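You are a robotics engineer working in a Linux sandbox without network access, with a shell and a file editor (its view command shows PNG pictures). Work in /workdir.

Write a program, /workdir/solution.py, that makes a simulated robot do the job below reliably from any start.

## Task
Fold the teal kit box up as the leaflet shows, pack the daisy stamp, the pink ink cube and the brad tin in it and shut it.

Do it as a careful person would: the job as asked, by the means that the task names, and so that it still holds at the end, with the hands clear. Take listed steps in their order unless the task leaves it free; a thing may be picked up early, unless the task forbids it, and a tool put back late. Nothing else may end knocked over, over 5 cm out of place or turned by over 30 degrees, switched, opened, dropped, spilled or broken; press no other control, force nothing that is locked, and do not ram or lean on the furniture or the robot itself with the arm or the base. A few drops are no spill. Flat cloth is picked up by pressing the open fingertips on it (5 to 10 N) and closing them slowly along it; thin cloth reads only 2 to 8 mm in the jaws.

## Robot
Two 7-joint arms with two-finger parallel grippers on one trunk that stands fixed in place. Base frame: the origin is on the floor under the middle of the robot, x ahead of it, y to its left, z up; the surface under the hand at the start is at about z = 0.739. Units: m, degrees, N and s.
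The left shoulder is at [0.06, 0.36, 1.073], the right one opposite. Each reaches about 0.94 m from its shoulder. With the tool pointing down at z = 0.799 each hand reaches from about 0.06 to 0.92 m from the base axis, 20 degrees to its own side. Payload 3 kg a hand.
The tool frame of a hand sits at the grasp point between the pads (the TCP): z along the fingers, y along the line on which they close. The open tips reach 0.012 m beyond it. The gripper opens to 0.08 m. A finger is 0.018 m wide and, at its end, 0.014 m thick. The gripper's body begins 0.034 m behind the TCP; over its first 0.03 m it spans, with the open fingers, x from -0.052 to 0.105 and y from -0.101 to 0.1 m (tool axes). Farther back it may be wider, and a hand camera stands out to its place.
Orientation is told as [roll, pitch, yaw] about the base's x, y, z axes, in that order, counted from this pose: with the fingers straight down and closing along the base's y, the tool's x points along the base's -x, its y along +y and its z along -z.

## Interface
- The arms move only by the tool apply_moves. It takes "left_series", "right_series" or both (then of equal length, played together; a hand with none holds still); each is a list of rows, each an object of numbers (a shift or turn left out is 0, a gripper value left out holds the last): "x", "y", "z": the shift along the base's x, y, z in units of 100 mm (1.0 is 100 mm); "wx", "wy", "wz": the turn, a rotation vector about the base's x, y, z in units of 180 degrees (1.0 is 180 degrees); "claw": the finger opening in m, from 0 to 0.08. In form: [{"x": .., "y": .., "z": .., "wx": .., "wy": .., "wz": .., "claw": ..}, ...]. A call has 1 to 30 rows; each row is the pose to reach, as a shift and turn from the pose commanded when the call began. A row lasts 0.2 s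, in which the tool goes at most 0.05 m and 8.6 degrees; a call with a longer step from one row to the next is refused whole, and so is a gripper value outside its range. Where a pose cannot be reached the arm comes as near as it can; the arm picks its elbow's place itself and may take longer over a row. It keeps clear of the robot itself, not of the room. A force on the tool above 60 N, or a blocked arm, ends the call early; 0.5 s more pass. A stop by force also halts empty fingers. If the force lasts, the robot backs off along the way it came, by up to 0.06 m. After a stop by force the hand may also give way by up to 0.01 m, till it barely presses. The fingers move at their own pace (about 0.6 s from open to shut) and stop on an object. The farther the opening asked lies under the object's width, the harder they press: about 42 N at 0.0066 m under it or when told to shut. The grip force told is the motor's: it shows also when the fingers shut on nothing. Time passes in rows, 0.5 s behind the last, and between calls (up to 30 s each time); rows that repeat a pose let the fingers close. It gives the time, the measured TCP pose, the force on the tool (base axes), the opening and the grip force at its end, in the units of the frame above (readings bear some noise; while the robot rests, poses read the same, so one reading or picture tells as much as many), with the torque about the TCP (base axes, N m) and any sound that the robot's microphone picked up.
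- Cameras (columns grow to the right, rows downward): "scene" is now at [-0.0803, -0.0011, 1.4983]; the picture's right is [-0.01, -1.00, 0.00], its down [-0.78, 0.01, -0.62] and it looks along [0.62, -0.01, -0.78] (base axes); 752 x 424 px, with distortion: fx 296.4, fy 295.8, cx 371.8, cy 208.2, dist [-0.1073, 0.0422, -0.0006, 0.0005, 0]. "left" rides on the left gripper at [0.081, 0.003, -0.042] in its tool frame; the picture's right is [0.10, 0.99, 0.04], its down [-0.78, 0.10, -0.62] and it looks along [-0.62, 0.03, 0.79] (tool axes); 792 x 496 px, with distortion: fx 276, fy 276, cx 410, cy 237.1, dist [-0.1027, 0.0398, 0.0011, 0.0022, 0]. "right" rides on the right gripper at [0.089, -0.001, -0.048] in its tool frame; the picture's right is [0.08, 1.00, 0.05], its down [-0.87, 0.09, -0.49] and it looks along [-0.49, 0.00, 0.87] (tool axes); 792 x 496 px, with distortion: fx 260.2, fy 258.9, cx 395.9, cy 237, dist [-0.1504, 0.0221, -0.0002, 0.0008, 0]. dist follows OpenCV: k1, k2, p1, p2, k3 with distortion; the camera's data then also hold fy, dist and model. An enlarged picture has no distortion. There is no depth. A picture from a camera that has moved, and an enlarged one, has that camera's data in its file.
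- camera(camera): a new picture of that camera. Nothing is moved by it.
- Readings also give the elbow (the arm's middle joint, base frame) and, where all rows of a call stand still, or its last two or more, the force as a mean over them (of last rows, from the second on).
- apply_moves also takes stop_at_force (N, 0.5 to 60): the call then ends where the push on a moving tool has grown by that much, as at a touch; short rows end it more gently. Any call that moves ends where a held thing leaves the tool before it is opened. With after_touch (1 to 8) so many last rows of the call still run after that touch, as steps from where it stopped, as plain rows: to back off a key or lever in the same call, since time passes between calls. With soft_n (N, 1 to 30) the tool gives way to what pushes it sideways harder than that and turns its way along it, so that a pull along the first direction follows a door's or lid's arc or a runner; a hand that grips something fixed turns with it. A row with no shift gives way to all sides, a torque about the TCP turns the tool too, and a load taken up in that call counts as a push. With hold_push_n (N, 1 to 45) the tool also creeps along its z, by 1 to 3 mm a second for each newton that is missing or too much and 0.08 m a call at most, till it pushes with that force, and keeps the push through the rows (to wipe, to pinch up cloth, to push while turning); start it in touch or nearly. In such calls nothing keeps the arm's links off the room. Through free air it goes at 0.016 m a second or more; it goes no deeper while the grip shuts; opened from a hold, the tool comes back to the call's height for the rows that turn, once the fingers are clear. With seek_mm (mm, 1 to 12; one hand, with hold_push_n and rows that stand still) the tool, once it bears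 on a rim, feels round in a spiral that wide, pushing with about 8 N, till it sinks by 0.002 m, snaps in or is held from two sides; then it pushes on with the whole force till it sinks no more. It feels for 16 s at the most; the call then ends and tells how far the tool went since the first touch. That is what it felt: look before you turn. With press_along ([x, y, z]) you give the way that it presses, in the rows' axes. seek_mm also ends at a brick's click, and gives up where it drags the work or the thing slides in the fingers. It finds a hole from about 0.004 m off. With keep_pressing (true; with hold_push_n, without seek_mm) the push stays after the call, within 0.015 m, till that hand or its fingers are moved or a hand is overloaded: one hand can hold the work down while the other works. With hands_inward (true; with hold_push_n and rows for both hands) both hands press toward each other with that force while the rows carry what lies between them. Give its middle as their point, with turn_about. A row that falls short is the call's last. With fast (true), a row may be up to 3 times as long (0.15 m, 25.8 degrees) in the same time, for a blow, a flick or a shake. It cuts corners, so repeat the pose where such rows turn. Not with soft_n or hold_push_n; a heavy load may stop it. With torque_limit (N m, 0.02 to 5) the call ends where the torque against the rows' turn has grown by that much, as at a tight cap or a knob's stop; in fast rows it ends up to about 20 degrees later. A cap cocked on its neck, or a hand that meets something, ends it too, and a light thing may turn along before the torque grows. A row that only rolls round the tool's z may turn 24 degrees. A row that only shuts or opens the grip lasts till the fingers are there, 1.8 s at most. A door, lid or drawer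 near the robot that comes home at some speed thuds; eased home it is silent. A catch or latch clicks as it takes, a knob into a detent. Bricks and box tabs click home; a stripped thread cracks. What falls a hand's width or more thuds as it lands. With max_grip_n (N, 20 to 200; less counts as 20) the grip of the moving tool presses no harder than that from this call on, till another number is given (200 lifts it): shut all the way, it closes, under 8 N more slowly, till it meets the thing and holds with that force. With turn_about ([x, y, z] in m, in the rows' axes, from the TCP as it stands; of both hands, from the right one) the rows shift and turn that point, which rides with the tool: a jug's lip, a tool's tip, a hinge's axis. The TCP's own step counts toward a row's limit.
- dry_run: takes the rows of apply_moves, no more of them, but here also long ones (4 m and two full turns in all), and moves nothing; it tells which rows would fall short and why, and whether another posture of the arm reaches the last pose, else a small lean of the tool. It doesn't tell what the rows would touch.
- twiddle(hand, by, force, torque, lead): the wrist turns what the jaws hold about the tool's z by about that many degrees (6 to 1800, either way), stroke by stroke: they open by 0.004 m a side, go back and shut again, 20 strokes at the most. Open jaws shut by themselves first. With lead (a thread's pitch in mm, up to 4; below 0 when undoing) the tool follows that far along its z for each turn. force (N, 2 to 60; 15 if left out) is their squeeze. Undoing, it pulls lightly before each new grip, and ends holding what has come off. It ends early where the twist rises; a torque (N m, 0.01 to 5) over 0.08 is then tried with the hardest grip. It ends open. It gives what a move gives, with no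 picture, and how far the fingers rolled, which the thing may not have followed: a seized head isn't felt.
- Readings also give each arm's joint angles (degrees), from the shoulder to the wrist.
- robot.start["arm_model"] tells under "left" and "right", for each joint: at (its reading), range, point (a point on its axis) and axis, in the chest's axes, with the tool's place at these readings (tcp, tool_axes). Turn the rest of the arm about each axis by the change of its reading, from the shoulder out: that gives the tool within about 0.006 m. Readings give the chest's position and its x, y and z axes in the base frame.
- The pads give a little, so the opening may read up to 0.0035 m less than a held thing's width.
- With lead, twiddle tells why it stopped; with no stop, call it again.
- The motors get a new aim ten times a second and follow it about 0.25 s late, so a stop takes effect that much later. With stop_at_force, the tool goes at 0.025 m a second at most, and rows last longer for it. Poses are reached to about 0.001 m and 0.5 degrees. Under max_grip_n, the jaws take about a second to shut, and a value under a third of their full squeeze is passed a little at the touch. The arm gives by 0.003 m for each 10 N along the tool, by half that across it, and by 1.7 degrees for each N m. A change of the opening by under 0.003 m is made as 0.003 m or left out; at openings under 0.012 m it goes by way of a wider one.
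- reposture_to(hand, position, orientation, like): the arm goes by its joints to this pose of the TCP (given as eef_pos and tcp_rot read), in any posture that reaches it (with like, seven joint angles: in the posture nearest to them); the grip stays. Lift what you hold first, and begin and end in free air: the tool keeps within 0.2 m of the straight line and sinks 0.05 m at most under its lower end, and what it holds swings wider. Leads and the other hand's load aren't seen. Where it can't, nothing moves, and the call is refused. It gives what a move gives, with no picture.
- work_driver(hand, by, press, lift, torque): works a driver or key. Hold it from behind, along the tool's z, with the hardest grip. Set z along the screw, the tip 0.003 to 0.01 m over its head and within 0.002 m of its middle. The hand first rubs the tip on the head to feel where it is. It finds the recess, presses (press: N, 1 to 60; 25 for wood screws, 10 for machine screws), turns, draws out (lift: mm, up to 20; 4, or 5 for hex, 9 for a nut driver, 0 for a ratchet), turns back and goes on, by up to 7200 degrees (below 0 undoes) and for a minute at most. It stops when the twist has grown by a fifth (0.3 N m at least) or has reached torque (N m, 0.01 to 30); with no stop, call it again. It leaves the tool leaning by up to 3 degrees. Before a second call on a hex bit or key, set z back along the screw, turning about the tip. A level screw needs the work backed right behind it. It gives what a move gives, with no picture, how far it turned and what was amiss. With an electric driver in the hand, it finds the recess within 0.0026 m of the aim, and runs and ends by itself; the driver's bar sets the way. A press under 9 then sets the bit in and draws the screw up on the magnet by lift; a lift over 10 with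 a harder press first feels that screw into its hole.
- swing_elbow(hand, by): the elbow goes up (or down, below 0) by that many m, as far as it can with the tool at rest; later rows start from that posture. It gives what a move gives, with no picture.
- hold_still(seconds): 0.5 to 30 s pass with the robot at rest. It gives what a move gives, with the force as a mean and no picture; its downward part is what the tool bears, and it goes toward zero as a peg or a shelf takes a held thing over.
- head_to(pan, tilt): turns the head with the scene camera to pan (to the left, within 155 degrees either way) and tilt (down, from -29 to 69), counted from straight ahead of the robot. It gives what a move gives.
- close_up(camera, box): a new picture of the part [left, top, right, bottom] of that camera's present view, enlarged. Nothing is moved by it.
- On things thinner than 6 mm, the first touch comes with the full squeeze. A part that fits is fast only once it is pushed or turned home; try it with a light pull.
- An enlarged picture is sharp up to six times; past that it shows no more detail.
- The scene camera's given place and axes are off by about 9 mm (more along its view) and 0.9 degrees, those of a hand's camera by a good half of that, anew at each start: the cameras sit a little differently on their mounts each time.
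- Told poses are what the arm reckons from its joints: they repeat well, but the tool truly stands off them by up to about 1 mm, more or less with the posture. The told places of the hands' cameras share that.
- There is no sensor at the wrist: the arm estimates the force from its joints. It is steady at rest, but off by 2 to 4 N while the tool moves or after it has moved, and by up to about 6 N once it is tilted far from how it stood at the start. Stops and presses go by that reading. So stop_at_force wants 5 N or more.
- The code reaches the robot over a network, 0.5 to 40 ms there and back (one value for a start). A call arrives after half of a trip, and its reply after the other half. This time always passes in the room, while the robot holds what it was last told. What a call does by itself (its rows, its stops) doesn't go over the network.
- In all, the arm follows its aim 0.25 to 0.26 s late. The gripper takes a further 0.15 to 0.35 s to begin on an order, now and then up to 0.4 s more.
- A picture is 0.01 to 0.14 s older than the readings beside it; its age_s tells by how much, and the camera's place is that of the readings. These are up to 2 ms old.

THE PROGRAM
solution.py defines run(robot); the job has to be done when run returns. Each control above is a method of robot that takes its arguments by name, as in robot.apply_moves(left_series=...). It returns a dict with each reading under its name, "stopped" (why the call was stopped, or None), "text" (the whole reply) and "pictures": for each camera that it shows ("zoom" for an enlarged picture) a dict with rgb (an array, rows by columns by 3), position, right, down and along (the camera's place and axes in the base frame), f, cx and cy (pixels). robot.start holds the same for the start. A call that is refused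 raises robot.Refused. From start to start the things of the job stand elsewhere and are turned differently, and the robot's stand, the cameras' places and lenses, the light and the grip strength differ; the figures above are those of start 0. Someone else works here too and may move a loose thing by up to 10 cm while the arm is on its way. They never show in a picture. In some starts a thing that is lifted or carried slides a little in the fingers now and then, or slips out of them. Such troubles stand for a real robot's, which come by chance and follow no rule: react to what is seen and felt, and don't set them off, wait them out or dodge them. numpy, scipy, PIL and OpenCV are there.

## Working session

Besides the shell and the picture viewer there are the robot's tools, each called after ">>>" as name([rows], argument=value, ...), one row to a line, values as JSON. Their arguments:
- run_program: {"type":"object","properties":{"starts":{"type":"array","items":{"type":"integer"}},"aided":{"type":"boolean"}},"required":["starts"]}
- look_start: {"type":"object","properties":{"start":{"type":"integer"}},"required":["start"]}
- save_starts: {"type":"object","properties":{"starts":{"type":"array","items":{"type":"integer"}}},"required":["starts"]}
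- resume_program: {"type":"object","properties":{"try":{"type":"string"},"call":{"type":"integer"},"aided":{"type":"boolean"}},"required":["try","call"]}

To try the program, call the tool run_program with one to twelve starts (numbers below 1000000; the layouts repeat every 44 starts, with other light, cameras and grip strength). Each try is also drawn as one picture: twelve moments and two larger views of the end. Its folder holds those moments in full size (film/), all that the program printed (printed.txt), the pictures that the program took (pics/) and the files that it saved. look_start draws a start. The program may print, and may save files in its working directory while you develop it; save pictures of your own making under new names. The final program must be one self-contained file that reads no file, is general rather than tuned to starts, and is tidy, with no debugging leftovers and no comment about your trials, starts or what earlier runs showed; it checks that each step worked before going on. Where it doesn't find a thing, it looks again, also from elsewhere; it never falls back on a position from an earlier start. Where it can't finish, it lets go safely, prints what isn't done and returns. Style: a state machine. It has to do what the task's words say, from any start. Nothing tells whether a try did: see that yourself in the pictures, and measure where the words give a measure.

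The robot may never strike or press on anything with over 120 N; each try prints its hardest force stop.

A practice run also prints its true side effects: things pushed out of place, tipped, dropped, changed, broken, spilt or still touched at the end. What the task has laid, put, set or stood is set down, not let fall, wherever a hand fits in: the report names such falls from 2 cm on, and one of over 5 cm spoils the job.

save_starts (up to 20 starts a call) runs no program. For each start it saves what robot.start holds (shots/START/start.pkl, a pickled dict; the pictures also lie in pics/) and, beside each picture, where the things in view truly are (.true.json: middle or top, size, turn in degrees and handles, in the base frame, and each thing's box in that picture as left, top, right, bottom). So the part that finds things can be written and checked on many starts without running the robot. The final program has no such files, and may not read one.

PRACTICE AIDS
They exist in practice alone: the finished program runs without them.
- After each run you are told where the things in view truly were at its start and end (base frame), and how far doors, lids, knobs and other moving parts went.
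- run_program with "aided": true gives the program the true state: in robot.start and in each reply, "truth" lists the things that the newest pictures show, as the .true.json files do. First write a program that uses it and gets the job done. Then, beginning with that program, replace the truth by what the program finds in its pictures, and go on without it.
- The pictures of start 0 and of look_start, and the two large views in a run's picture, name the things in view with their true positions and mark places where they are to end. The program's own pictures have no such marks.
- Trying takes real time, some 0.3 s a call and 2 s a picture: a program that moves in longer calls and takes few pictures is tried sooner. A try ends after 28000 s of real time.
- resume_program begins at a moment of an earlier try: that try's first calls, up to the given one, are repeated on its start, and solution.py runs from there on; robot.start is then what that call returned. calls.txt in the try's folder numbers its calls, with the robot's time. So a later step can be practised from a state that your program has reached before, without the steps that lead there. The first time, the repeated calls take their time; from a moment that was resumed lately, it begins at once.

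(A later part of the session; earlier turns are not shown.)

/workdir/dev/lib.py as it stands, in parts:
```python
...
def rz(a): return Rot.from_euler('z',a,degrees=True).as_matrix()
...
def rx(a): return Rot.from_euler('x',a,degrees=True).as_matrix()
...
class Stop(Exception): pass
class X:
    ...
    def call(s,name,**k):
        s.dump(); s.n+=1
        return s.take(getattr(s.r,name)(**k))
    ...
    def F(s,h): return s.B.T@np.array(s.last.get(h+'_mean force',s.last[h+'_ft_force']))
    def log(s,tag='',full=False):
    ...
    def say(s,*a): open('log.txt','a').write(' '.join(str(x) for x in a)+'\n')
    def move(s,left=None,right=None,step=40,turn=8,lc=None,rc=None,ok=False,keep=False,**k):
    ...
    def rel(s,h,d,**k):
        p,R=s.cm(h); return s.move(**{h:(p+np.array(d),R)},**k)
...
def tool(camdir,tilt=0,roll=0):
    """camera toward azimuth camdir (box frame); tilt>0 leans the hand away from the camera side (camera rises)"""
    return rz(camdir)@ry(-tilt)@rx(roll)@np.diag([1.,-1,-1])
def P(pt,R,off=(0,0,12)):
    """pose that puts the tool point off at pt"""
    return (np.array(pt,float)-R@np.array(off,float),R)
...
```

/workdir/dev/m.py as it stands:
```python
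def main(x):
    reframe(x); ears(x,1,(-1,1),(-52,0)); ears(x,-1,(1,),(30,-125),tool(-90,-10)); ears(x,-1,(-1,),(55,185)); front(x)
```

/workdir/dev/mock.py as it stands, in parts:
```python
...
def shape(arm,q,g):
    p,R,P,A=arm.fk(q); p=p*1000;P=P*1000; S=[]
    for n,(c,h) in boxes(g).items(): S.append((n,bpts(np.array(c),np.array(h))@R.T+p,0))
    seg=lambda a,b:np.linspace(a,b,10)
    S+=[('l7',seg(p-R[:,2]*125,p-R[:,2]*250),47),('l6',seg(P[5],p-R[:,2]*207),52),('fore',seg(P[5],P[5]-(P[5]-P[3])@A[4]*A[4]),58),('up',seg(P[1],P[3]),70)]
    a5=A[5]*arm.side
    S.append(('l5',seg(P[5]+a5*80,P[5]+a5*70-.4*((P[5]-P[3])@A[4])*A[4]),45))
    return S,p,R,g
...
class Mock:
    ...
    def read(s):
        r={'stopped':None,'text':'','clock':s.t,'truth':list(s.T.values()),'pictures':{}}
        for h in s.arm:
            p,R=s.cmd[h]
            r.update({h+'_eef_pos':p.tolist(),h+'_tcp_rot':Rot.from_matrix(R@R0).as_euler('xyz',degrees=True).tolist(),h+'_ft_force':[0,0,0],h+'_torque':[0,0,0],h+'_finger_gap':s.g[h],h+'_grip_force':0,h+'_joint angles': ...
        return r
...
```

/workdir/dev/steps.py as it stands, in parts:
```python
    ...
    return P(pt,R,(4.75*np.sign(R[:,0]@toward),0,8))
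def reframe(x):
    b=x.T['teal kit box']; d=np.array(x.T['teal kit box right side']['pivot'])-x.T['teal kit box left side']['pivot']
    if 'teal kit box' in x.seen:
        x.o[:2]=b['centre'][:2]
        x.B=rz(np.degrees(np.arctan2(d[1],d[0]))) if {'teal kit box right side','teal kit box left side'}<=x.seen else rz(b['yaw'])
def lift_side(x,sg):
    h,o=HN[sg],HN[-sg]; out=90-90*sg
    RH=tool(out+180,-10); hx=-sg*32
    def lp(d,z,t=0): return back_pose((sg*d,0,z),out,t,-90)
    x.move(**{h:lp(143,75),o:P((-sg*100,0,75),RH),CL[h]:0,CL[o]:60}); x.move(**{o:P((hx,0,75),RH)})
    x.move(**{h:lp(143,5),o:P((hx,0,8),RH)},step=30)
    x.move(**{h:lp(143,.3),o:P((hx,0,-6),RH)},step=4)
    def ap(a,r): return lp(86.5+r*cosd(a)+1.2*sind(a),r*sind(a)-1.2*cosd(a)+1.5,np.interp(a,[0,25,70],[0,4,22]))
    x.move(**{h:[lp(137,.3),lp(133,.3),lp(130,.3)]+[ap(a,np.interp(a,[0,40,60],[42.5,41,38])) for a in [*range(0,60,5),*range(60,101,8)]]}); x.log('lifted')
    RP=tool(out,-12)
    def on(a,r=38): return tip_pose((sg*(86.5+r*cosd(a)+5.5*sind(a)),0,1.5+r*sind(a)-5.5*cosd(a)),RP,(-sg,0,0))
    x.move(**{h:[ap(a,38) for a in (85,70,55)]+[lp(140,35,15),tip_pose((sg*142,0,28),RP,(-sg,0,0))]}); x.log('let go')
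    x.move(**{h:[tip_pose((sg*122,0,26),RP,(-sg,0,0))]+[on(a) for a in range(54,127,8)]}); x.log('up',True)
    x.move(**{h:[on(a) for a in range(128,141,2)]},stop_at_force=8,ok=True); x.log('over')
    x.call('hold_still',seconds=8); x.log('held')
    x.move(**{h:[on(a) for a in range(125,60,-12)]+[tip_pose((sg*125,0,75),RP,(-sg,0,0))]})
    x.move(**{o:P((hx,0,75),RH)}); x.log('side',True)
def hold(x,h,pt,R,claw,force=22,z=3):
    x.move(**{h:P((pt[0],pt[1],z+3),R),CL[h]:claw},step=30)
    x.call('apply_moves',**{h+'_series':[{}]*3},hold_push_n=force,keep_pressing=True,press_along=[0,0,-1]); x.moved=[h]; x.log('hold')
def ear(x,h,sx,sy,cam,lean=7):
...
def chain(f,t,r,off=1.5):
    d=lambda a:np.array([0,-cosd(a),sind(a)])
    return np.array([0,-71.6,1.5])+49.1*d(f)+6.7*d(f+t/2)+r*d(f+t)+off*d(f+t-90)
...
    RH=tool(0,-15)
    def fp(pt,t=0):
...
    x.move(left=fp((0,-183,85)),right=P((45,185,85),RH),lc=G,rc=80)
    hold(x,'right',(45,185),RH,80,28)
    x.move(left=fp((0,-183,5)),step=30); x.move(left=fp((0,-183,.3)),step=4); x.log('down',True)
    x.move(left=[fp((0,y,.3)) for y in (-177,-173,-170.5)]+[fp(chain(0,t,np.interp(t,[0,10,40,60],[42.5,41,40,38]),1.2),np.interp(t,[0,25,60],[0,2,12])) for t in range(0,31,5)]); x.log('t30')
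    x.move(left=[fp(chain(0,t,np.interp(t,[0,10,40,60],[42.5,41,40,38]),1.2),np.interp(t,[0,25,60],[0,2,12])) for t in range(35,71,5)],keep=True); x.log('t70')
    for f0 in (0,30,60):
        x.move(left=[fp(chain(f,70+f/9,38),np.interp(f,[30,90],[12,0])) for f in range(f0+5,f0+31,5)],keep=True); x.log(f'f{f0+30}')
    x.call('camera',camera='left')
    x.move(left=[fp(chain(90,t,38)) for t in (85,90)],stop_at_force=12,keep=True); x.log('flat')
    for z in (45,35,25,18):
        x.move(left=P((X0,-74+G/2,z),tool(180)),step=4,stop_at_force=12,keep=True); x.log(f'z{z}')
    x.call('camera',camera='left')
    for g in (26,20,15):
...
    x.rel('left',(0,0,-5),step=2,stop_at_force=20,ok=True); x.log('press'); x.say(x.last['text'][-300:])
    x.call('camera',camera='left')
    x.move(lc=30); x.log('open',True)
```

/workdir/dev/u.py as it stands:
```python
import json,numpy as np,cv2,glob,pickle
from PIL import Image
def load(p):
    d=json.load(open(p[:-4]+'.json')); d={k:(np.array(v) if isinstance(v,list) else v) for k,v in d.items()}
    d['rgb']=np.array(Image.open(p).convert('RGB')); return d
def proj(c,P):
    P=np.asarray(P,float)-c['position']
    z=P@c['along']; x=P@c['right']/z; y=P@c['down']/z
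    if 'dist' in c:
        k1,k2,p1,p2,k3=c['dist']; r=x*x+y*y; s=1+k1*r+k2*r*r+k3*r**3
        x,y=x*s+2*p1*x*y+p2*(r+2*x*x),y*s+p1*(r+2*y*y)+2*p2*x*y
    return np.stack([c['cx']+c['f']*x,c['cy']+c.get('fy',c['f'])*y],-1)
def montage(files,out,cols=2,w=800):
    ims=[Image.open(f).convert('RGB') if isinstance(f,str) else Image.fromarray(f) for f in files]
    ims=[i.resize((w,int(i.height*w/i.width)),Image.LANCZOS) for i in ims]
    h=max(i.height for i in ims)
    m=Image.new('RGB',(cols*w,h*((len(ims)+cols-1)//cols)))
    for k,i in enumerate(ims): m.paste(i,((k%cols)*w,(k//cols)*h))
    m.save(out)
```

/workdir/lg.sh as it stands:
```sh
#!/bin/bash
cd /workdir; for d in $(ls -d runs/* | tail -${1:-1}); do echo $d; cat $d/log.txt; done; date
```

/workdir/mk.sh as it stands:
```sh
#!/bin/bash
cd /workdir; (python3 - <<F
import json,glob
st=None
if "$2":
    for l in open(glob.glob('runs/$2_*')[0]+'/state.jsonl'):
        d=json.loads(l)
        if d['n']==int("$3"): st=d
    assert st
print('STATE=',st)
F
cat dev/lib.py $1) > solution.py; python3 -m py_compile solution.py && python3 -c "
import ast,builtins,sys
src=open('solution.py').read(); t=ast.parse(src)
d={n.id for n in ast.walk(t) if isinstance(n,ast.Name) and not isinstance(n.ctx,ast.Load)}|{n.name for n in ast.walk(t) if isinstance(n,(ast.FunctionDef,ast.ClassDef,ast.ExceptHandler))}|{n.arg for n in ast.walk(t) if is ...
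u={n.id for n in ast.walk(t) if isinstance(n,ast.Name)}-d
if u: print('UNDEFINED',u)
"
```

>>> resume_program(try="016_start17", call=22, aided=true)

```text
start 17: the program ran to its end; ended at 199 s after 77 calls; force stops 0; side effects: kit box lid is still touched; picture: runs/020_start17/film.png
truly, at the start (base frame, m): teal kit box middle [0.505, -0.032, 0.751], turned -88.0 degrees; daisy stamp middle [0.418, 0.217, 0.765], turned -20.0 degrees; teal kit box inside top [0.507, -0.032, 0.752], turned -88.0 degrees; pink ink cube middle [0.412, 0.287, 0.766], turned 36.0 degrees; brad tin middle [0.438, 0.399, 0.765], turned 20.0 degrees; teal kit box front wall middle [0.409, -0.036, 0.751], turned to -0.0 degrees (shut 90.0, open 0.0); teal kit box wall top middle [0.381, -0.038, 0.751], turned to -0.0 degrees (shut 90.0, open 0.0); teal kit box inner wall middle [0.354, -0.039, 0.751], turned to -0.0 degrees (shut 90.0, open 0.0); teal kit box right front ear middle [0.412, -0.147, 0.751], turned to -0.0 degrees (shut 90.0, open 0.0); teal kit box left front ear middle [0.403, 0.074, 0.751], turned to -0.0 degrees (shut 90.0, open 0.0); teal kit box right side middle [0.51, -0.144, 0.751], turned to 0.0 degrees (shut 90.0, open 0.0); teal kit box left side middle [0.5, 0.079, 0.751], turned to -0.0 degrees (shut 90.0, open 0.0); kit goods board middle [0.423, 0.299, 0.752], turned 165.0 degrees; teal kit box back wall middle [0.601, -0.028, 0.751], turned to -0.0 degrees (shut 90.0, open 0.0); teal kit box right back ear middle [0.605, -0.139, 0.751], turned to 0.0 degrees (shut 90.0, open 0.0); teal kit box left back ear middle [0.596, 0.082, 0.751], turned to 0.0 degrees (shut 90.0, open 0.0)
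truly, at the end (base frame, m): teal kit box middle [0.515, -0.032, 0.751], turned -88.0 degrees; daisy stamp middle [0.418, 0.217, 0.765], turned -20.0 degrees; teal kit box inside top [0.517, -0.032, 0.752], turned -88.0 degrees; pink ink cube middle [0.412, 0.287, 0.766], turned 36.0 degrees; brad tin middle [0.438, 0.399, 0.765], turned 20.0 degrees; teal kit box front wall middle [0.419, -0.035, 0.751], turned to 0.4 degrees (shut 90.0, open 0.0); teal kit box lid middle [0.703, -0.025, 0.751], turned to 0.0 degrees (shut 90.0, open 0.0); teal kit box right lid wing middle [0.709, -0.126, 0.751], turned to 0.2 degrees (shut 90.0, open 0.0); teal kit box wall top middle [0.391, -0.036, 0.752], turned to 5.9 degrees (shut 90.0, open 0.0); teal kit box left front ear middle [0.439, 0.027, 0.779], turned to 78.8 degrees (shut 90.0, open 0.0); teal kit box right front ear middle [0.444, -0.096, 0.78], turned to 79.2 degrees (shut 90.0, open 0.0); teal kit box inner wall middle [0.366, -0.037, 0.762], turned to 19.0 degrees (shut 90.0, open 0.0); teal kit box back wall middle [0.612, -0.028, 0.751], turned to -0.0 degrees (shut 90.0, open 0.0); teal kit box lid flap middle [0.789, -0.022, 0.751], turned to 0.0 degrees (shut 90.0, open 0.0); teal kit box right back ear middle [0.59, -0.093, 0.779], turned to 80.7 degrees (shut 90.0, open 0.0); teal kit box right side middle [0.519, -0.122, 0.775], turned to 81.0 degrees (shut 90.0, open 0.0)
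truly, parts that move: teal kit box front wall turns from 90 (shut) to 0 (open) degrees: -0 at the start, -0 to 6.9 on the way, 0.4 at the end; teal kit box wall top turns from 90 (shut) to 0 (open) degrees: -0 at the start, -0.4 to 22.1 on the way, 5.9 at the end; teal kit box inner wall turns from 90 (shut) to 0 (open) degrees: -0 at the start, -0 to 40.2 on the way, 19 at the end; teal kit box right front ear turns from 90 (shut) to 0 (open) degrees: -0 at the start, -0.7 to 135 on the way, 79.2 at the end; teal kit box left front ear turns from 90 (shut) to 0 (open) degrees: -0 at the start, -0.9 to 134.9 on the way, 78.8 at the end; teal kit box right side turns from 90 (shut) to 0 (open) degrees: 0 at the start, 0 to 87.4 on the way, 81 at the end; teal kit box left side turns from 90 (shut) to 0 (open) degrees: -0 at the start, -0 to 87.3 on the way, 82.1 at the end; teal kit box back wall turns from 90 (shut) to 0 (open) degrees: -0 at the start, -0.7 to -0 on the way, -0 at the end
```

```bash
cd /workdir; ./lg.sh
```

```text
runs/020_start17
#25 hold L(-54.5,0.4,16.6) F(-1,-6,17) | RS=82 LS=82 box(1,1,1) y-88 t0  
#30 ear143 R(65.8,-44.5,37.7) F(0,0,-1) | RS=87 RFE=135   
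#34 ear done L(-53.7,0.9,16.8) F(-1,-5,22) R(61.8,-72.4,90.9) F(-0,1,-0) | RS=82 LS=82 RFE=79   
#40 ear143 R(66.2,44.1,37.9) F(1,3,-0) | RS=86 RBE=138 box(0,0,1) y-88 t0  
#44 ear done L(-54.7,-0.1,16.8) F(-0,-4,22) R(62.3,71.0,91.4) F(-1,-0,1) | RS=81 LS=82 RFE=79 RBE=81   
#46 ears L(-56.1,-1.9,86.0) F(2,-2,1) R(129.7,61.1,96.0) F(-2,-1,-1) | RS=81 LS=82 RFE=79 RBE=81 box(-1,-1,1) y-88 t0  
#49 hold R(29.8,-127.3,16.4) F(4,-2,18) |  box(0,1,1) y-88 t0  
#54 ear143 L(-66.4,44.1,38.4) F(1,0,2) | LS=86 LBE=139   
#58 ear done L(-62.0,70.8,90.9) F(1,-2,0) R(29.6,-127.2,16.4) F(4,-1,21) | RS=81 LS=81 RFE=79 RBE=81 LBE=81   
#60 ears L(-129.6,58.7,96.8) F(-0,-2,1) R(30.6,-127.6,89.4) F(0,0,-2) | RS=81 LS=81 RFE=79 RBE=81 LBE=81 box(-0,-1,1) y-88 t0  
#63 hold R(57.3,187.4,17.2) F(1,-4,15) |  box(0,2,1) y-88 t0  
#68 ear143 L(-66.4,-43.1,37.9) F(0,-2,2) | LS=87 LFE=135 box(-1,3,1) y-88 t0  
left the tool
#73 ear done L(-61.2,-70.7,90.2) F(-1,-1,0) R(57.2,187.8,17.2) F(2,-6,24) | LS=82 RFE=79 LFE=79 RBE=81   
#75 ears L(-129.4,-62.5,97.0) F(3,-2,2) R(58.5,182.0,84.9) F(-2,-1,-1) | LS=82 LFE=79 RBE=81 LBE=81 box(1,-1,1) y-88 t0  
#78 hold R(47.5,187.1,17.4) F(2,-5,19) |  box(-1,2,1) y-88 t0  
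#80 down L(0.4,-213.6,12.5) F(0,-2,2) R(47.4,187.4,17.3) F(2,-7,28) | RFE=79 LFE=79 RBE=81   
#81 t30 L(-1.1,-197.3,31.9) F(-0,-10,-0) | FW=7 WT=6 IW=5 box(-1,4,1) y-88 t0  
#82 t70 L(-0.2,-175.6,49.6) F(-4,-11,8) | WT=22 IW=40 FW=0 box(0,5,1) y-88 t0  
#83 f30 L(-0.7,-142.7,75.2) F(-0,-3,0) | WT=6 IW=19   
#84 f60 L(-0.3,-100.9,86.2) F(1,-2,1) |    
#85 f90 L(-0.6,-62.2,75.8) F(1,-2,1) |    
#87 flat L(-0.6,-59.9,69.0) F(0,-2,2) |    
#88 z45 L(-1.1,-56.9,57.5) F(-0,-0,1) |    
#89 z35 L(-0.3,-57.1,47.1) F(0,-0,1) |    
#90 z25 L(-0.6,-57.6,37.2) F(-0,-0,0) |    
#91 z18 L(-0.2,-57.7,30.0) F(0,-1,-0) |    
#93 g26 L(0.1,-60.2,29.9) F(0,-0,-1) |    
0.0262 0.0
#94 g20 L(-0.7,-63.9,30.4) F(0,0,0) |    
0.0203 0.0
#95 g15 L(0.5,-65.2,29.3) F(1,0,2) |    
0.0151 0.1
#96 shut L(-0.1,-68.5,29.8) F(1,1,1) |    
0.0083 0.0
#97 press L(-0.0,-68.8,25.8) F(1,-1,3) |    
es: [-5.1, 56.3, 31.1, 91.3, -18.9, 34.9, -63.9]
right_elbow: [0.3651, -0.3438, 1.1899]
left joints allow a turn about the tool's z of: [210.0, -200.0]
chest position: [-0.0006, 0.0001, 1.0728]
chest axes: [[1.0, 0.0, 0.0005], [0.0, 1.0, -0.0001], [-0.0005, 0.0001, 1.0]]
head pan, tilt: [14.4, 52.1]
#99 open L(-0.1,-68.5,25.3) F(1,-2,2) R(48.3,190.7,17.1) F(0,5,28) | RS=81 RFE=79 LFE=79 RBE=81 WT=6 IW=19   
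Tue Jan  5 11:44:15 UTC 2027
```

```bash
cd /workdir
python3 - <<'E'
s=open('dev/steps.py').read()
i=s.index('def front(')
s=s[:i]+'''def front(x,G=34,X0=0):
    RH=tool(0,-15)
    def fp(pt,t=0):
        R=rx(t)@tool(180); return P(np.add(pt,(X0,0,0)),R,(0,(G/2+14)*np.sign(R[1,1]),12))
    def arc(t,r): return fp(chain(0,t,r,1.2),np.interp(t,[0,25,60],[0,2,12]))
    x.move(left=fp((0,-183,85)),right=P((50,195,85),RH),lc=G,rc=80)
    hold(x,'right',(50,195),RH,80,28)
    x.move(left=fp((0,-183,5)),step=30); x.move(left=fp((0,-183,.3)),step=4); x.log('down',True)
    x.move(left=[fp((0,y,.3)) for y in (-177,-173,-170.5)]+[arc(t,np.interp(t,[0,10],[42.5,40])) for t in range(0,56,5)]+[arc(55,40)]*8); x.log('t55')
    x.move(left=[arc(45,42),arc(35,46),arc(28,52),fp((0,-183,15)),fp((0,-183,3))]); x.log('let go')
    x.move(left=[fp((0,-174,3))]+[arc(t,np.interp(t,[0,40],[41,36])) for t in range(5,61,5)]); x.log('t60')
    for f0 in (0,30,60):
        x.move(left=[fp(chain(f,60+f/4.5,36),np.interp(f,[30,90],[12,0])) for f in range(f0+5,f0+31,5)],keep=True); x.log(f'f{f0+30}')
    x.call('camera',camera='left')
    x.move(left=[fp(chain(90,t,36)) for t in (85,90)],stop_at_force=12,keep=True); x.log('flat')
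    for z in (45,35,25,18):
        x.move(left=P((X0,-74+G/2,z),tool(180)),step=4,stop_at_force=10,keep=True); x.log(f'z{z}')
        if x.F('left')[2]>22: raise Stop()
    x.call('camera',camera='left')
    for g in (26,20,15):
        x.move(left=P((X0,-73.5+g/2,18),tool(180)),lc=g,step=1); x.log(f'g{g}'); x.say(x.last['left_finger_gap'],x.last['left_grip_force'])
    x.move(left=P((X0,-68.3,18),tool(180)),lc=8,step=1); x.log('shut'); x.say(x.last['left_finger_gap'],x.last['left_grip_force'])
    x.rel('left',(0,0,-5),step=2,stop_at_force=20,ok=True); x.log('press')
    x.call('camera',camera='left')
    x.move(lc=30); x.log('open',True)
'''
open('dev/steps.py','w').write(s)
open('dev/m.py','w').write('''def main(x):
    reframe(x); x.o+=x.B@[0,.003,0]; front(x)
''')
E
./mk.sh "dev/steps.py dev/m.py" 020 75
```

```text
(no output)
```

>>> resume_program(try="020_start17", call=75, aided=true)

```text
start 17: the program crashed; ended at 170 s after 0 calls; force stops 0; side effects: none; picture: runs/021_start17/film.png
truly, at the start (base frame, m): teal kit box middle [0.505, -0.032, 0.751], turned -88.0 degrees; daisy stamp middle [0.418, 0.217, 0.765], turned -20.0 degrees; teal kit box inside top [0.507, -0.032, 0.752], turned -88.0 degrees; pink ink cube middle [0.412, 0.287, 0.766], turned 36.0 degrees; brad tin middle [0.438, 0.399, 0.765], turned 20.0 degrees; teal kit box front wall middle [0.409, -0.036, 0.751], turned to -0.0 degrees (shut 90.0, open 0.0); teal kit box wall top middle [0.381, -0.038, 0.751], turned to -0.0 degrees (shut 90.0, open 0.0); teal kit box inner wall middle [0.354, -0.039, 0.751], turned to -0.0 degrees (shut 90.0, open 0.0); teal kit box right front ear middle [0.412, -0.147, 0.751], turned to -0.0 degrees (shut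 90.0, open 0.0); teal kit box left front ear middle [0.403, 0.074, 0.751], turned to -0.0 degrees (shut 90.0, open 0.0); teal kit box right side middle [0.51, -0.144, 0.751], turned to 0.0 degrees (shut 90.0, open 0.0); teal kit box left side middle [0.5, 0.079, 0.751], turned to -0.0 degrees (shut 90.0, open 0.0); kit goods board middle [0.423, 0.299, 0.752], turned 165.0 degrees; teal kit box back wall middle [0.601, -0.028, 0.751], turned to -0.0 degrees (shut 90.0, open 0.0); teal kit box right back ear middle [0.605, -0.139, 0.751], turned to 0.0 degrees (shut 90.0, open 0.0); teal kit box left back ear middle [0.596, 0.082, 0.751], turned to 0.0 degrees (shut 90.0, open 0.0)
truly, at the end (base frame, m): teal kit box middle [0.51, -0.032, 0.751], turned -88.0 degrees; daisy stamp middle [0.418, 0.217, 0.765], turned -20.0 degrees; teal kit box inside top [0.511, -0.032, 0.753], turned -88.0 degrees; pink ink cube middle [0.412, 0.287, 0.766], turned 36.0 degrees; brad tin middle [0.438, 0.399, 0.765], turned 20.0 degrees; teal kit box right lid wing middle [0.703, -0.126, 0.751], turned to 0.1 degrees (shut 90.0, open 0.0); teal kit box left front ear middle [0.434, 0.027, 0.779], turned to 78.8 degrees (shut 90.0, open 0.0); teal kit box lid middle [0.697, -0.026, 0.751], turned to 0.3 degrees (shut 90.0, open 0.0); teal kit box left side middle [0.506, 0.058, 0.775], turned to 82.1 degrees (shut 90.0, open 0.0); teal kit box right back ear middle [0.584, -0.093, 0.78], turned to 80.7 degrees (shut 90.0, open 0.0); teal kit box back wall middle [0.606, -0.029, 0.751], turned to -0.4 degrees (shut 90.0, open 0.0); teal kit box lid flap middle [0.783, -0.023, 0.751], turned to 0.0 degrees (shut 90.0, open 0.0); teal kit box left back ear middle [0.58, 0.033, 0.779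], turned to 81.0 degrees (shut 90.0, open 0.0); teal kit box front wall middle [0.413, -0.036, 0.751], turned to 0.2 degrees (shut 90.0, open 0.0); teal kit box wall top middle [0.386, -0.037, 0.751], turned to -0.3 degrees (shut 90.0, open 0.0); teal kit box left lid wing middle [0.696, 0.075, 0.751], turned to 0.0 degrees (shut 90.0, open 0.0)
truly, parts that move: teal kit box front wall turns from 90 (shut) to 0 (open) degrees: -0 at the start, -0 to 0.2 on the way, 0.2 at the end; teal kit box wall top turns from 90 (shut) to 0 (open) degrees: -0 at the start, -0.4 to -0 on the way, -0.3 at the end; teal kit box inner wall turns from 90 (shut) to 0 (open) degrees: -0 at the start, -0 to 0.4 on the way, 0.3 at the end; teal kit box right front ear turns from 90 (shut) to 0 (open) degrees: -0 at the start, -0.7 to 135 on the way, 79.2 at the end; teal kit box left front ear turns from 90 (shut) to 0 (open) degrees: -0 at the start, -0.9 to 134.9 on the way, 78.8 at the end; teal kit box right side turns from 90 (shut) to 0 (open) degrees: 0 at the start, 0 to 87.4 on the way, 81 at the end; teal kit box left side turns from 90 (shut) to 0 (open) degrees: -0 at the start, -0 to 87.3 on the way, 82.1 at the end; teal kit box back wall turns from 90 (shut) to 0 (open) degrees: -0 at the start, -0.7 to -0 on the way, -0.4 at the end
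Traceback (most recent call last):
  File "solution.py", line 119, in run
    try: main(x)
         ~~~~^^^
  File "solution.py", line 207, in main
    reframe(x); x.o+=x.B@[0,.003,0]; front(x)
    ~~~~~~~^^^
  File "solution.py", line 132, in reframe
    b=x.T['teal kit box']; d=np.array(x.T['teal kit box right side']['pivot'])-x.T['teal kit box left side']['pivot']
                                      ~~~^^^^^^^^^^^^^^^^^^^^^^^^^^^
KeyError: 'teal kit box right side'
```

```bash
cd /workdir; ./lg.sh
```

```text
runs/021_start17
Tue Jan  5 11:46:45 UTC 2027cat: runs/021_start17/log.txt: No such file or directory
```

```bash
cd /workdir; python3 - <<'E'
s=open('dev/steps.py').read()
i=s.index('def reframe('); j=s.index('def lift_side')
s=s[:i]+'''def reframe(x):
    if 'teal kit box' in x.seen:
        b=x.T['teal kit box']; x.o[:2]=b['centre'][:2]; x.B=rz(b['yaw'])
'''+s[j:]
s=s.replace("x.moved=[h]; x.log('hold')","x.moved=[h]; x.log('hold'); reframe(x)")
open('dev/steps.py','w').write(s)
open('dev/m.py','w').write('''def main(x):
    reframe(x); front(x)
''')
E
./mk.sh "dev/steps.py dev/m.py" 020 75
```

```text
(no output)
```

>>> resume_program(try="020_start17", call=75, aided=true)

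```text
start 17: the program ran to its end; ended at 194 s after 16 calls; force stops 0; side effects: kit box inner is still touched; kit box lid is still touched; picture: runs/022_start17/film.png
truly, at the start (base frame, m): teal kit box middle [0.505, -0.032, 0.751], turned -88.0 degrees; daisy stamp middle [0.418, 0.217, 0.765], turned -20.0 degrees; teal kit box inside top [0.507, -0.032, 0.752], turned -88.0 degrees; pink ink cube middle [0.412, 0.287, 0.766], turned 36.0 degrees; brad tin middle [0.438, 0.399, 0.765], turned 20.0 degrees; teal kit box front wall middle [0.409, -0.036, 0.751], turned to -0.0 degrees (shut 90.0, open 0.0); teal kit box wall top middle [0.381, -0.038, 0.751], turned to -0.0 degrees (shut 90.0, open 0.0); teal kit box inner wall middle [0.354, -0.039, 0.751], turned to -0.0 degrees (shut 90.0, open 0.0); teal kit box right front ear middle [0.412, -0.147, 0.751], turned to -0.0 degrees (shut 90.0, open 0.0); teal kit box left front ear middle [0.403, 0.074, 0.751], turned to -0.0 degrees (shut 90.0, open 0.0); teal kit box right side middle [0.51, -0.144, 0.751], turned to 0.0 degrees (shut 90.0, open 0.0); teal kit box left side middle [0.5, 0.079, 0.751], turned to -0.0 degrees (shut 90.0, open 0.0); kit goods board middle [0.423, 0.299, 0.752], turned 165.0 degrees; teal kit box back wall middle [0.601, -0.028, 0.751], turned to -0.0 degrees (shut 90.0, open 0.0); teal kit box right back ear middle [0.605, -0.139, 0.751], turned to 0.0 degrees (shut 90.0, open 0.0); teal kit box left back ear middle [0.596, 0.082, 0.751], turned to 0.0 degrees (shut 90.0, open 0.0)
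truly, at the end (base frame, m): teal kit box middle [0.515, -0.032, 0.751], turned -88.0 degrees; daisy stamp middle [0.418, 0.217, 0.765], turned -20.0 degrees; pink ink cube middle [0.412, 0.287, 0.766], turned 36.0 degrees; brad tin middle [0.438, 0.399, 0.765], turned 20.0 degrees; teal kit box wall top middle [0.447, -0.034, 0.801], turned to 64.5 degrees (shut 90.0, open 0.0); teal kit box inner wall middle [0.475, -0.033, 0.803], turned to 24.8 degrees (shut 90.0, open 0.0); teal kit box front wall middle [0.444, -0.034, 0.776], turned to 90.9 degrees (shut 90.0, open 0.0); teal kit box right lid wing middle [0.709, -0.126, 0.751], turned to 0.2 degrees (shut 90.0, open 0.0); teal kit box lid middle [0.702, -0.025, 0.751], turned to 0.0 degrees (shut 90.0, open 0.0); teal kit box left front ear middle [0.448, 0.026, 0.778], turned to 97.3 degrees (shut 90.0, open 0.0); teal kit box lid flap middle [0.788, -0.022, 0.751], turned to 0.0 degrees (shut 90.0, open 0.0); teal kit box back wall middle [0.611, -0.028, 0.751], turned to -0.0 degrees (shut 90.0, open 0.0); teal kit box right side middle [0.518, -0.12, 0.775], turned to 85.1 degrees (shut 90.0, open 0.0); teal kit box left side middle [0.512, 0.057, 0.776], turned to 85.1 degrees (shut 90.0, open 0.0); teal kit box right back ear middle [0.59, -0.091, 0.778], turned to 80.7 degrees (shut 90.0, open 0.0); teal kit box left back ear middle [0.585, 0.032, 0.778], turned to 81.0 degrees (shut 90.0, open 0.0)
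truly, parts that move: teal kit box front wall turns from 90 (shut) to 0 (open) degrees: -0 at the start, -0 to 90.9 on the way, 90.9 at the end; teal kit box wall top turns from 90 (shut) to 0 (open) degrees: -0 at the start, -0.3 to 64.5 on the way, 64.5 at the end; teal kit box inner wall turns from 90 (shut) to 0 (open) degrees: -0 at the start, -0 to 25.2 on the way, 24.8 at the end; teal kit box right front ear turns from 90 (shut) to 0 (open) degrees: -0 at the start, -0 to 102.8 on the way, 97.2 at the end; teal kit box left front ear turns from 90 (shut) to 0 (open) degrees: -0 at the start, -0 to 103.4 on the way, 97.3 at the end; teal kit box right side turns from 90 (shut) to 0 (open) degrees: 0 at the start, 0 to 85.1 on the way, 85.1 at the end; teal kit box left side turns from 90 (shut) to 0 (open) degrees: -0 at the start, -0 to 85.1 on the way, 85.1 at the end; teal kit box back wall turns from 90 (shut) to 0 (open) degrees: -0 at the start, -0.4 to 1.8 on the way, -0 at the end
```

```bash
cd /workdir; ./lg.sh
```

```text
runs/022_start17
#78 hold R(52.8,197.4,17.2) F(2,-4,18) | RFE=79 LFE=79 RBE=81 box(-1,1,1) y-88 t0  
#80 down L(0.1,-214.0,12.2) F(1,-2,2) R(53.8,196.3,17.1) F(3,-7,29) | RFE=79 LFE=79 RBE=81 box(0,0,1) y-88 t0  
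#81 t55 L(-0.1,-186.9,44.1) F(-2,-12,4) | WT=26 IW=21 box(0,4,1) y-88 t0  
#82 let go L(-0.0,-210.5,13.4) F(1,-3,2) | WT=10 IW=7 box(1,4,1) y-88 t0  
#83 t60 L(0.2,-180.3,41.3) F(-0,-8,2) | FW=8 WT=26 IW=20   
#84 f30 L(0.3,-148.8,73.8) F(-2,-6,0) | FW=25 WT=41 BW=2 box(1,4,3) y-88 t2  
#85 f60 L(0.3,-104.4,88.2) F(-0,-3,4) | LS=79 RFE=82 LFE=82 FW=61 WT=44 IW=19 BW=0 box(1,4,1) y-88 t0  
#86 f90 L(0.5,-62.0,78.1) F(-1,-3,5) | RS=80 LS=80 RFE=101 LFE=102 FW=90 WT=52 IW=20   
#88 flat L(0.4,-60.1,72.7) F(-1,-1,8) | RS=82 LS=82 RFE=103 LFE=103 FW=91 WT=54 IW=25   
#89 STOP L(0.6,-58.2,66.7) F(-3,-4,6) R(54.0,199.9,17.2) F(2,3,28) | RS=85 LS=85 RFE=97 LFE=97 FW=91 WT=64 IW=25  stopped in row 4 (left hand): the force on the tool changed by as much as was asked; the c 
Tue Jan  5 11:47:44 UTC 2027
```

```bash
cd /workdir; python3 - <<'E'
s=open('dev/steps.py').read()
s=s.replace("for z in (45,35,25,18):","for z in (49,45,41,37,33,28,23,18):").replace("step=4,stop_at_force=10,keep=True","step=2,keep=True").replace("[2]>22","[2]>25")
open('dev/steps.py','w').write(s)
E
./mk.sh "dev/steps.py dev/m.py" 020 75
```

```text
(no output)
```

>>> resume_program(try="020_start17", call=75, aided=true)

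```text
start 17: the program ran to its end; ended at 195 s after 18 calls; force stops 0; side effects: kit box inner is still touched; kit box lid is still touched; picture: runs/023_start17/film.png
truly, at the start (base frame, m): teal kit box middle [0.505, -0.032, 0.751], turned -88.0 degrees; daisy stamp middle [0.418, 0.217, 0.765], turned -20.0 degrees; teal kit box inside top [0.507, -0.032, 0.752], turned -88.0 degrees; pink ink cube middle [0.412, 0.287, 0.766], turned 36.0 degrees; brad tin middle [0.438, 0.399, 0.765], turned 20.0 degrees; teal kit box front wall middle [0.409, -0.036, 0.751], turned to -0.0 degrees (shut 90.0, open 0.0); teal kit box wall top middle [0.381, -0.038, 0.751], turned to -0.0 degrees (shut 90.0, open 0.0); teal kit box inner wall middle [0.354, -0.039, 0.751], turned to -0.0 degrees (shut 90.0, open 0.0); teal kit box right front ear middle [0.412, -0.147, 0.751], turned to -0.0 degrees (shut 90.0, open 0.0); teal kit box left front ear middle [0.403, 0.074, 0.751], turned to -0.0 degrees (shut 90.0, open 0.0); teal kit box right side middle [0.51, -0.144, 0.751], turned to 0.0 degrees (shut 90.0, open 0.0); teal kit box left side middle [0.5, 0.079, 0.751], turned to -0.0 degrees (shut 90.0, open 0.0); kit goods board middle [0.423, 0.299, 0.752], turned 165.0 degrees; teal kit box back wall middle [0.601, -0.028, 0.751], turned to -0.0 degrees (shut 90.0, open 0.0); teal kit box right back ear middle [0.605, -0.139, 0.751], turned to 0.0 degrees (shut 90.0, open 0.0); teal kit box left back ear middle [0.596, 0.082, 0.751], turned to 0.0 degrees (shut 90.0, open 0.0)
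truly, at the end (base frame, m): teal kit box middle [0.515, -0.032, 0.751], turned -88.0 degrees; daisy stamp middle [0.418, 0.217, 0.765], turned -20.0 degrees; pink ink cube middle [0.412, 0.287, 0.766], turned 36.0 degrees; brad tin middle [0.438, 0.399, 0.765], turned 20.0 degrees; teal kit box wall top middle [0.448, -0.034, 0.802], turned to 59.4 degrees (shut 90.0, open 0.0); teal kit box inner wall middle [0.475, -0.033, 0.801], turned to 34.5 degrees (shut 90.0, open 0.0); teal kit box front wall middle [0.444, -0.034, 0.776], turned to 91.5 degrees (shut 90.0, open 0.0); teal kit box right lid wing middle [0.709, -0.126, 0.751], turned to 0.2 degrees (shut 90.0, open 0.0); teal kit box lid middle [0.702, -0.025, 0.751], turned to 0.0 degrees (shut 90.0, open 0.0); teal kit box left front ear middle [0.452, 0.027, 0.778], turned to 105.5 degrees (shut 90.0, open 0.0); teal kit box lid flap middle [0.788, -0.022, 0.751], turned to 0.0 degrees (shut 90.0, open 0.0); teal kit box back wall middle [0.611, -0.028, 0.751], turned to -0.0 degrees (shut 90.0, open 0.0); teal kit box left side middle [0.512, 0.057, 0.775], turned to 85.0 degrees (shut 90.0, open 0.0); teal kit box right side middle [0.518, -0.12, 0.775], turned to 85.0 degrees (shut 90.0, open 0.0); teal kit box right back ear middle [0.59, -0.091, 0.778], turned to 80.7 degrees (shut 90.0, open 0.0); teal kit box left back ear middle [0.585, 0.032, 0.778], turned to 81.0 degrees (shut 90.0, open 0.0)
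truly, parts that move: teal kit box front wall turns from 90 (shut) to 0 (open) degrees: -0 at the start, -0 to 91.7 on the way, 91.5 at the end; teal kit box wall top turns from 90 (shut) to 0 (open) degrees: -0 at the start, -0.3 to 59.5 on the way, 59.4 at the end; teal kit box inner wall turns from 90 (shut) to 0 (open) degrees: -0 at the start, -0 to 34.5 on the way, 34.5 at the end; teal kit box right front ear turns from 90 (shut) to 0 (open) degrees: -0 at the start, -0 to 105.2 on the way, 105 at the end; teal kit box left front ear turns from 90 (shut) to 0 (open) degrees: -0 at the start, -0 to 105.6 on the way, 105.5 at the end; teal kit box right side turns from 90 (shut) to 0 (open) degrees: 0 at the start, 0 to 85 on the way, 85 at the end; teal kit box left side turns from 90 (shut) to 0 (open) degrees: -0 at the start, -0 to 85 on the way, 85 at the end; teal kit box back wall turns from 90 (shut) to 0 (open) degrees: -0 at the start, -0.4 to 1.8 on the way, -0 at the end
```

```bash
cd /workdir; ./lg.sh | tail -n +10
```

```text
#88 flat L(0.4,-60.2,72.6) F(-1,-0,8) | RS=82 LS=82 RFE=103 LFE=103 FW=91 WT=54 IW=26   
#89 z49 L(0.5,-57.5,66.4) F(-4,-8,12) | RS=84 LS=84 RFE=105 LFE=106 FW=92 WT=58 IW=32   
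#90 z45 L(0.7,-57.4,65.5) F(-7,-11,20) | RS=85 LS=85 WT=60   
#91 z41 L(0.6,-57.5,64.7) F(-9,-11,27) | WT=59 IW=34   
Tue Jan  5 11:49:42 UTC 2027
```

```bash
cd /workdir; cat > /tmp/rect.py <<'E'
import sys; sys.path.insert(0,'dev')
from u import *
from scipy.optimize import least_squares
from scipy.ndimage import map_coordinates,gaussian_filter,gaussian_filter1d
from scipy.spatial.transform import Rotation as Rot
T={t['name']:t for t in json.load(open('shots/0/pics/000_scene.true.json'))['things']}
b=T['teal kit box']; o=np.array(b['centre'])+[0,0,.0015]; B=Rot.from_euler('z',b['yaw'],degrees=True).as_matrix()
def pix(c,p,xy):
    xy=np.asarray(xy,float); P=np.concatenate([xy,0*xy[...,:1]],-1)/1000
    P=P@Rot.from_rotvec(p[3:]).as_matrix().T+p[:3]
    return proj(c,P@B.T+o)
lines=[((86.5,-60),(86.5,0)),((86.5,0),(86.5,60)),((-86.5,-60),(-86.5,0)),((-86.5,0),(-86.5,60))]+[((a,y),(b_,y)) for y in (71.6,120.5,253.5) for a,b_ in((-70,-25),(-25,25),(25,70))]+[((-20,-71.6),(20,-71.6))]+[((a,-124.05),(b_,-124.05)) for a,b_ in((-70,0),(0,70))]+[((s*81.8,a),(s*81.8,a+45)) for s in(1,-1) for a in(140,190)]+[((s*95,y),(s*128,y)) for s in(1,-1) for y in(68.2,-68.2)]
out=[]
for n in ('006','010'):
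    c=load(f'runs/004_start0/pics/{n}_zoom.png'); g=c['rgb'][...,1].astype(float); p=np.zeros(6); p[2]=-.008
    for w in (10,7,5,4):
        obs=[]
        for a,b_ in lines:
            a=np.array(a);b_=np.array(b_); nn=np.array([1.,0]) if a[0]==b_[0] else np.array([0,1.])
            t=np.arange(-20,20.1,.25); G=np.linspace(a,b_,60)[:,None]+t[None,:,None]*nn; u=pix(c,p,G)
            if u.min()<0 or u[...,1].max()>g.shape[0]: continue
            pr=np.median(map_coordinates(g,[u[...,1],u[...,0]],order=1),0); r=gaussian_filter1d(pr,20 if a[1]<-120 else 7,order=2); r[np.abs(t)>w]=-9
            k=r.argmax(); obs.append(((a+b_)/2,nn,pix(c,p,(a+b_)/2+t[k]*nn),t[k]))
        def res(q):
            r=[]
            for m,nn,u,_ in obs:
                u0=pix(c,q,m); J=np.stack([pix(c,q,m+[1,0])-u0,pix(c,q,m+[0,1])-u0],1); r.append(np.linalg.solve(J,u-u0)@nn)
            return np.r_[r,q[3:]*5]
        p=least_squares(res,p,loss='cauchy',f_scale=.7,x_scale=[.001]*3+[.01]*3).x
    print(n,np.round(p*1000,1),np.round(res(p)[:-3],1))
    S=4; X,Y=np.meshgrid(np.arange(-150,150,1/S),np.arange(-190,305,1/S)); u=pix(c,p,np.stack([X,Y],-1)).astype(np.float32)
    im=cv2.remap(c['rgb'],u[...,0],u[...,1],cv2.INTER_CUBIC); out.append(im)
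    f=im.astype(float); m=((f[...,1]-f[...,0])/(f[...,1]+f[...,0]+1)>.03).astype(np.uint8)
    C=max(cv2.findContours(m,cv2.RETR_EXTERNAL,cv2.CHAIN_APPROX_NONE)[0],key=len)
    print(np.round(cv2.approxPolyDP(C,4,True)[:,0]/S+[-150,-190],1).tolist())
im=np.vstack([out[0][:1100],out[1][1100:]]); Image.fromarray(np.transpose(im,(1,0,2))).resize((1485,900),Image.LANCZOS).save('/tmp/m.png')
E
python3 /tmp/rect.py
```

```text
006 [ -0.5  -1.4 -10.9  35.2 -18.6   9.7] [ 0.2 -0.3  0.2  2.2 -0.7 -0.7  0.1  1.1  0.1  0.1 -0.5 -0.5  0.2 -0.3
 -0.1 -1.1  0.2  0.6  0.6]
[[-81.8, -178.2], [-84.8, -123.8], [-89.8, -122.2], [-91.5, -129.0], [-94.2, -130.0], [-125.2, -130.0], [-135.2, -109.8], [-134.2, -70.0], [-136.0, -66.2], [-133.0, 65.2], [-130.8, 70.8], [-130.0, 105.2], [-119.2, 124.0], [-86.8, 123.8], [-86.8, 71.2], [-85.0, 70.8], [-83.8, 74.2], [-83.5, 115.5], [-82.5, 120.5], [-79.0, 122.0], [-79.0, 125.5], [-87.0, 128.5], [-96.2, 135.5], [-103.5, 144.0], [-112.8, 160.0], [-109.5, 163.0], [-82.0, 162.2], [-80.0, 164.0], [-80.2, 172.0], [-76.8, 175.0], [-75.2, 180.0], [-75.5, 189.5], [-78.5, 199.8], [-84.8, 206.2], [-82.8, 212.8], [-86.2, 222.2], [93.2, 234.5], [119.0, 224.0], [120.2, 222.0], [120.5, 167.5], [113.5, 153.2], [104.0, 139.0], [90.8, 127.5], [83.8, 125.8], [82.2, 122.5], [86.5, 118.0], [86.2, 73.2], [88.2, 69.5], [89.8, 71.5], [90.0, 122.8], [121.5, 122.5], [132.0, 102.2], [132.0, 70.5], [133.8, 67.5], [135.5, -63.8], [133.8, -68.5], [134.0, -107.8], [123.8, -128.0], [92.5, -128.5], [90.8, -127.0], [89.2, -115.0], [89.0, -120.5], [85.8, -121.5], [84.2, -124.5], [81.8, -175.0], [80.2, -176.5], [67.2, -176.8], [62.5, -180.0], [44.2, -180.2], [33.0, -180.0], [29.2, -177.0], [-30.5, -178.0], [-33.8, -180.8], [-64.0, -181.2], [-67.8, -178.2]]
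010 [  0.9  -0.7 -11.3   0.3  -6.5   4.8] [-0.1 -0.1  0.1  0.3 -2.2 -1.   0.3  1.   0.3  0.   0.4  0.4 -0.3 -0.4
 -0.1  0.   0.2 -0.5 -0.4]
[[-133.2, -83.0], [-133.0, -71.0], [-135.2, -65.0], [-135.0, 65.5], [-133.0, 71.8], [-133.2, 104.0], [-122.2, 124.2], [-89.8, 124.2], [-88.5, 104.5], [-89.2, 76.0], [-87.8, 69.8], [-86.2, 72.2], [-86.5, 118.8], [-82.2, 123.5], [-83.0, 127.0], [-95.5, 132.2], [-106.5, 143.2], [-122.5, 171.8], [-122.5, 229.8], [-82.5, 247.0], [-82.0, 252.5], [-77.5, 254.0], [-75.8, 256.8], [-64.2, 293.5], [64.8, 293.0], [76.0, 255.2], [81.8, 252.5], [82.5, 247.0], [122.0, 229.8], [121.5, 170.5], [105.2, 142.2], [91.0, 129.8], [83.2, 127.8], [82.2, 124.2], [86.2, 120.2], [86.2, 73.5], [87.8, 70.5], [89.8, 72.5], [90.0, 124.8], [122.5, 124.8], [132.8, 105.5], [133.0, 71.2], [135.0, 67.5], [135.5, -59.5], [66.5, -65.8], [65.0, -62.8], [31.5, -62.8], [29.8, -63.8], [31.0, -66.2], [38.5, -66.5], [39.2, -67.8]]
```

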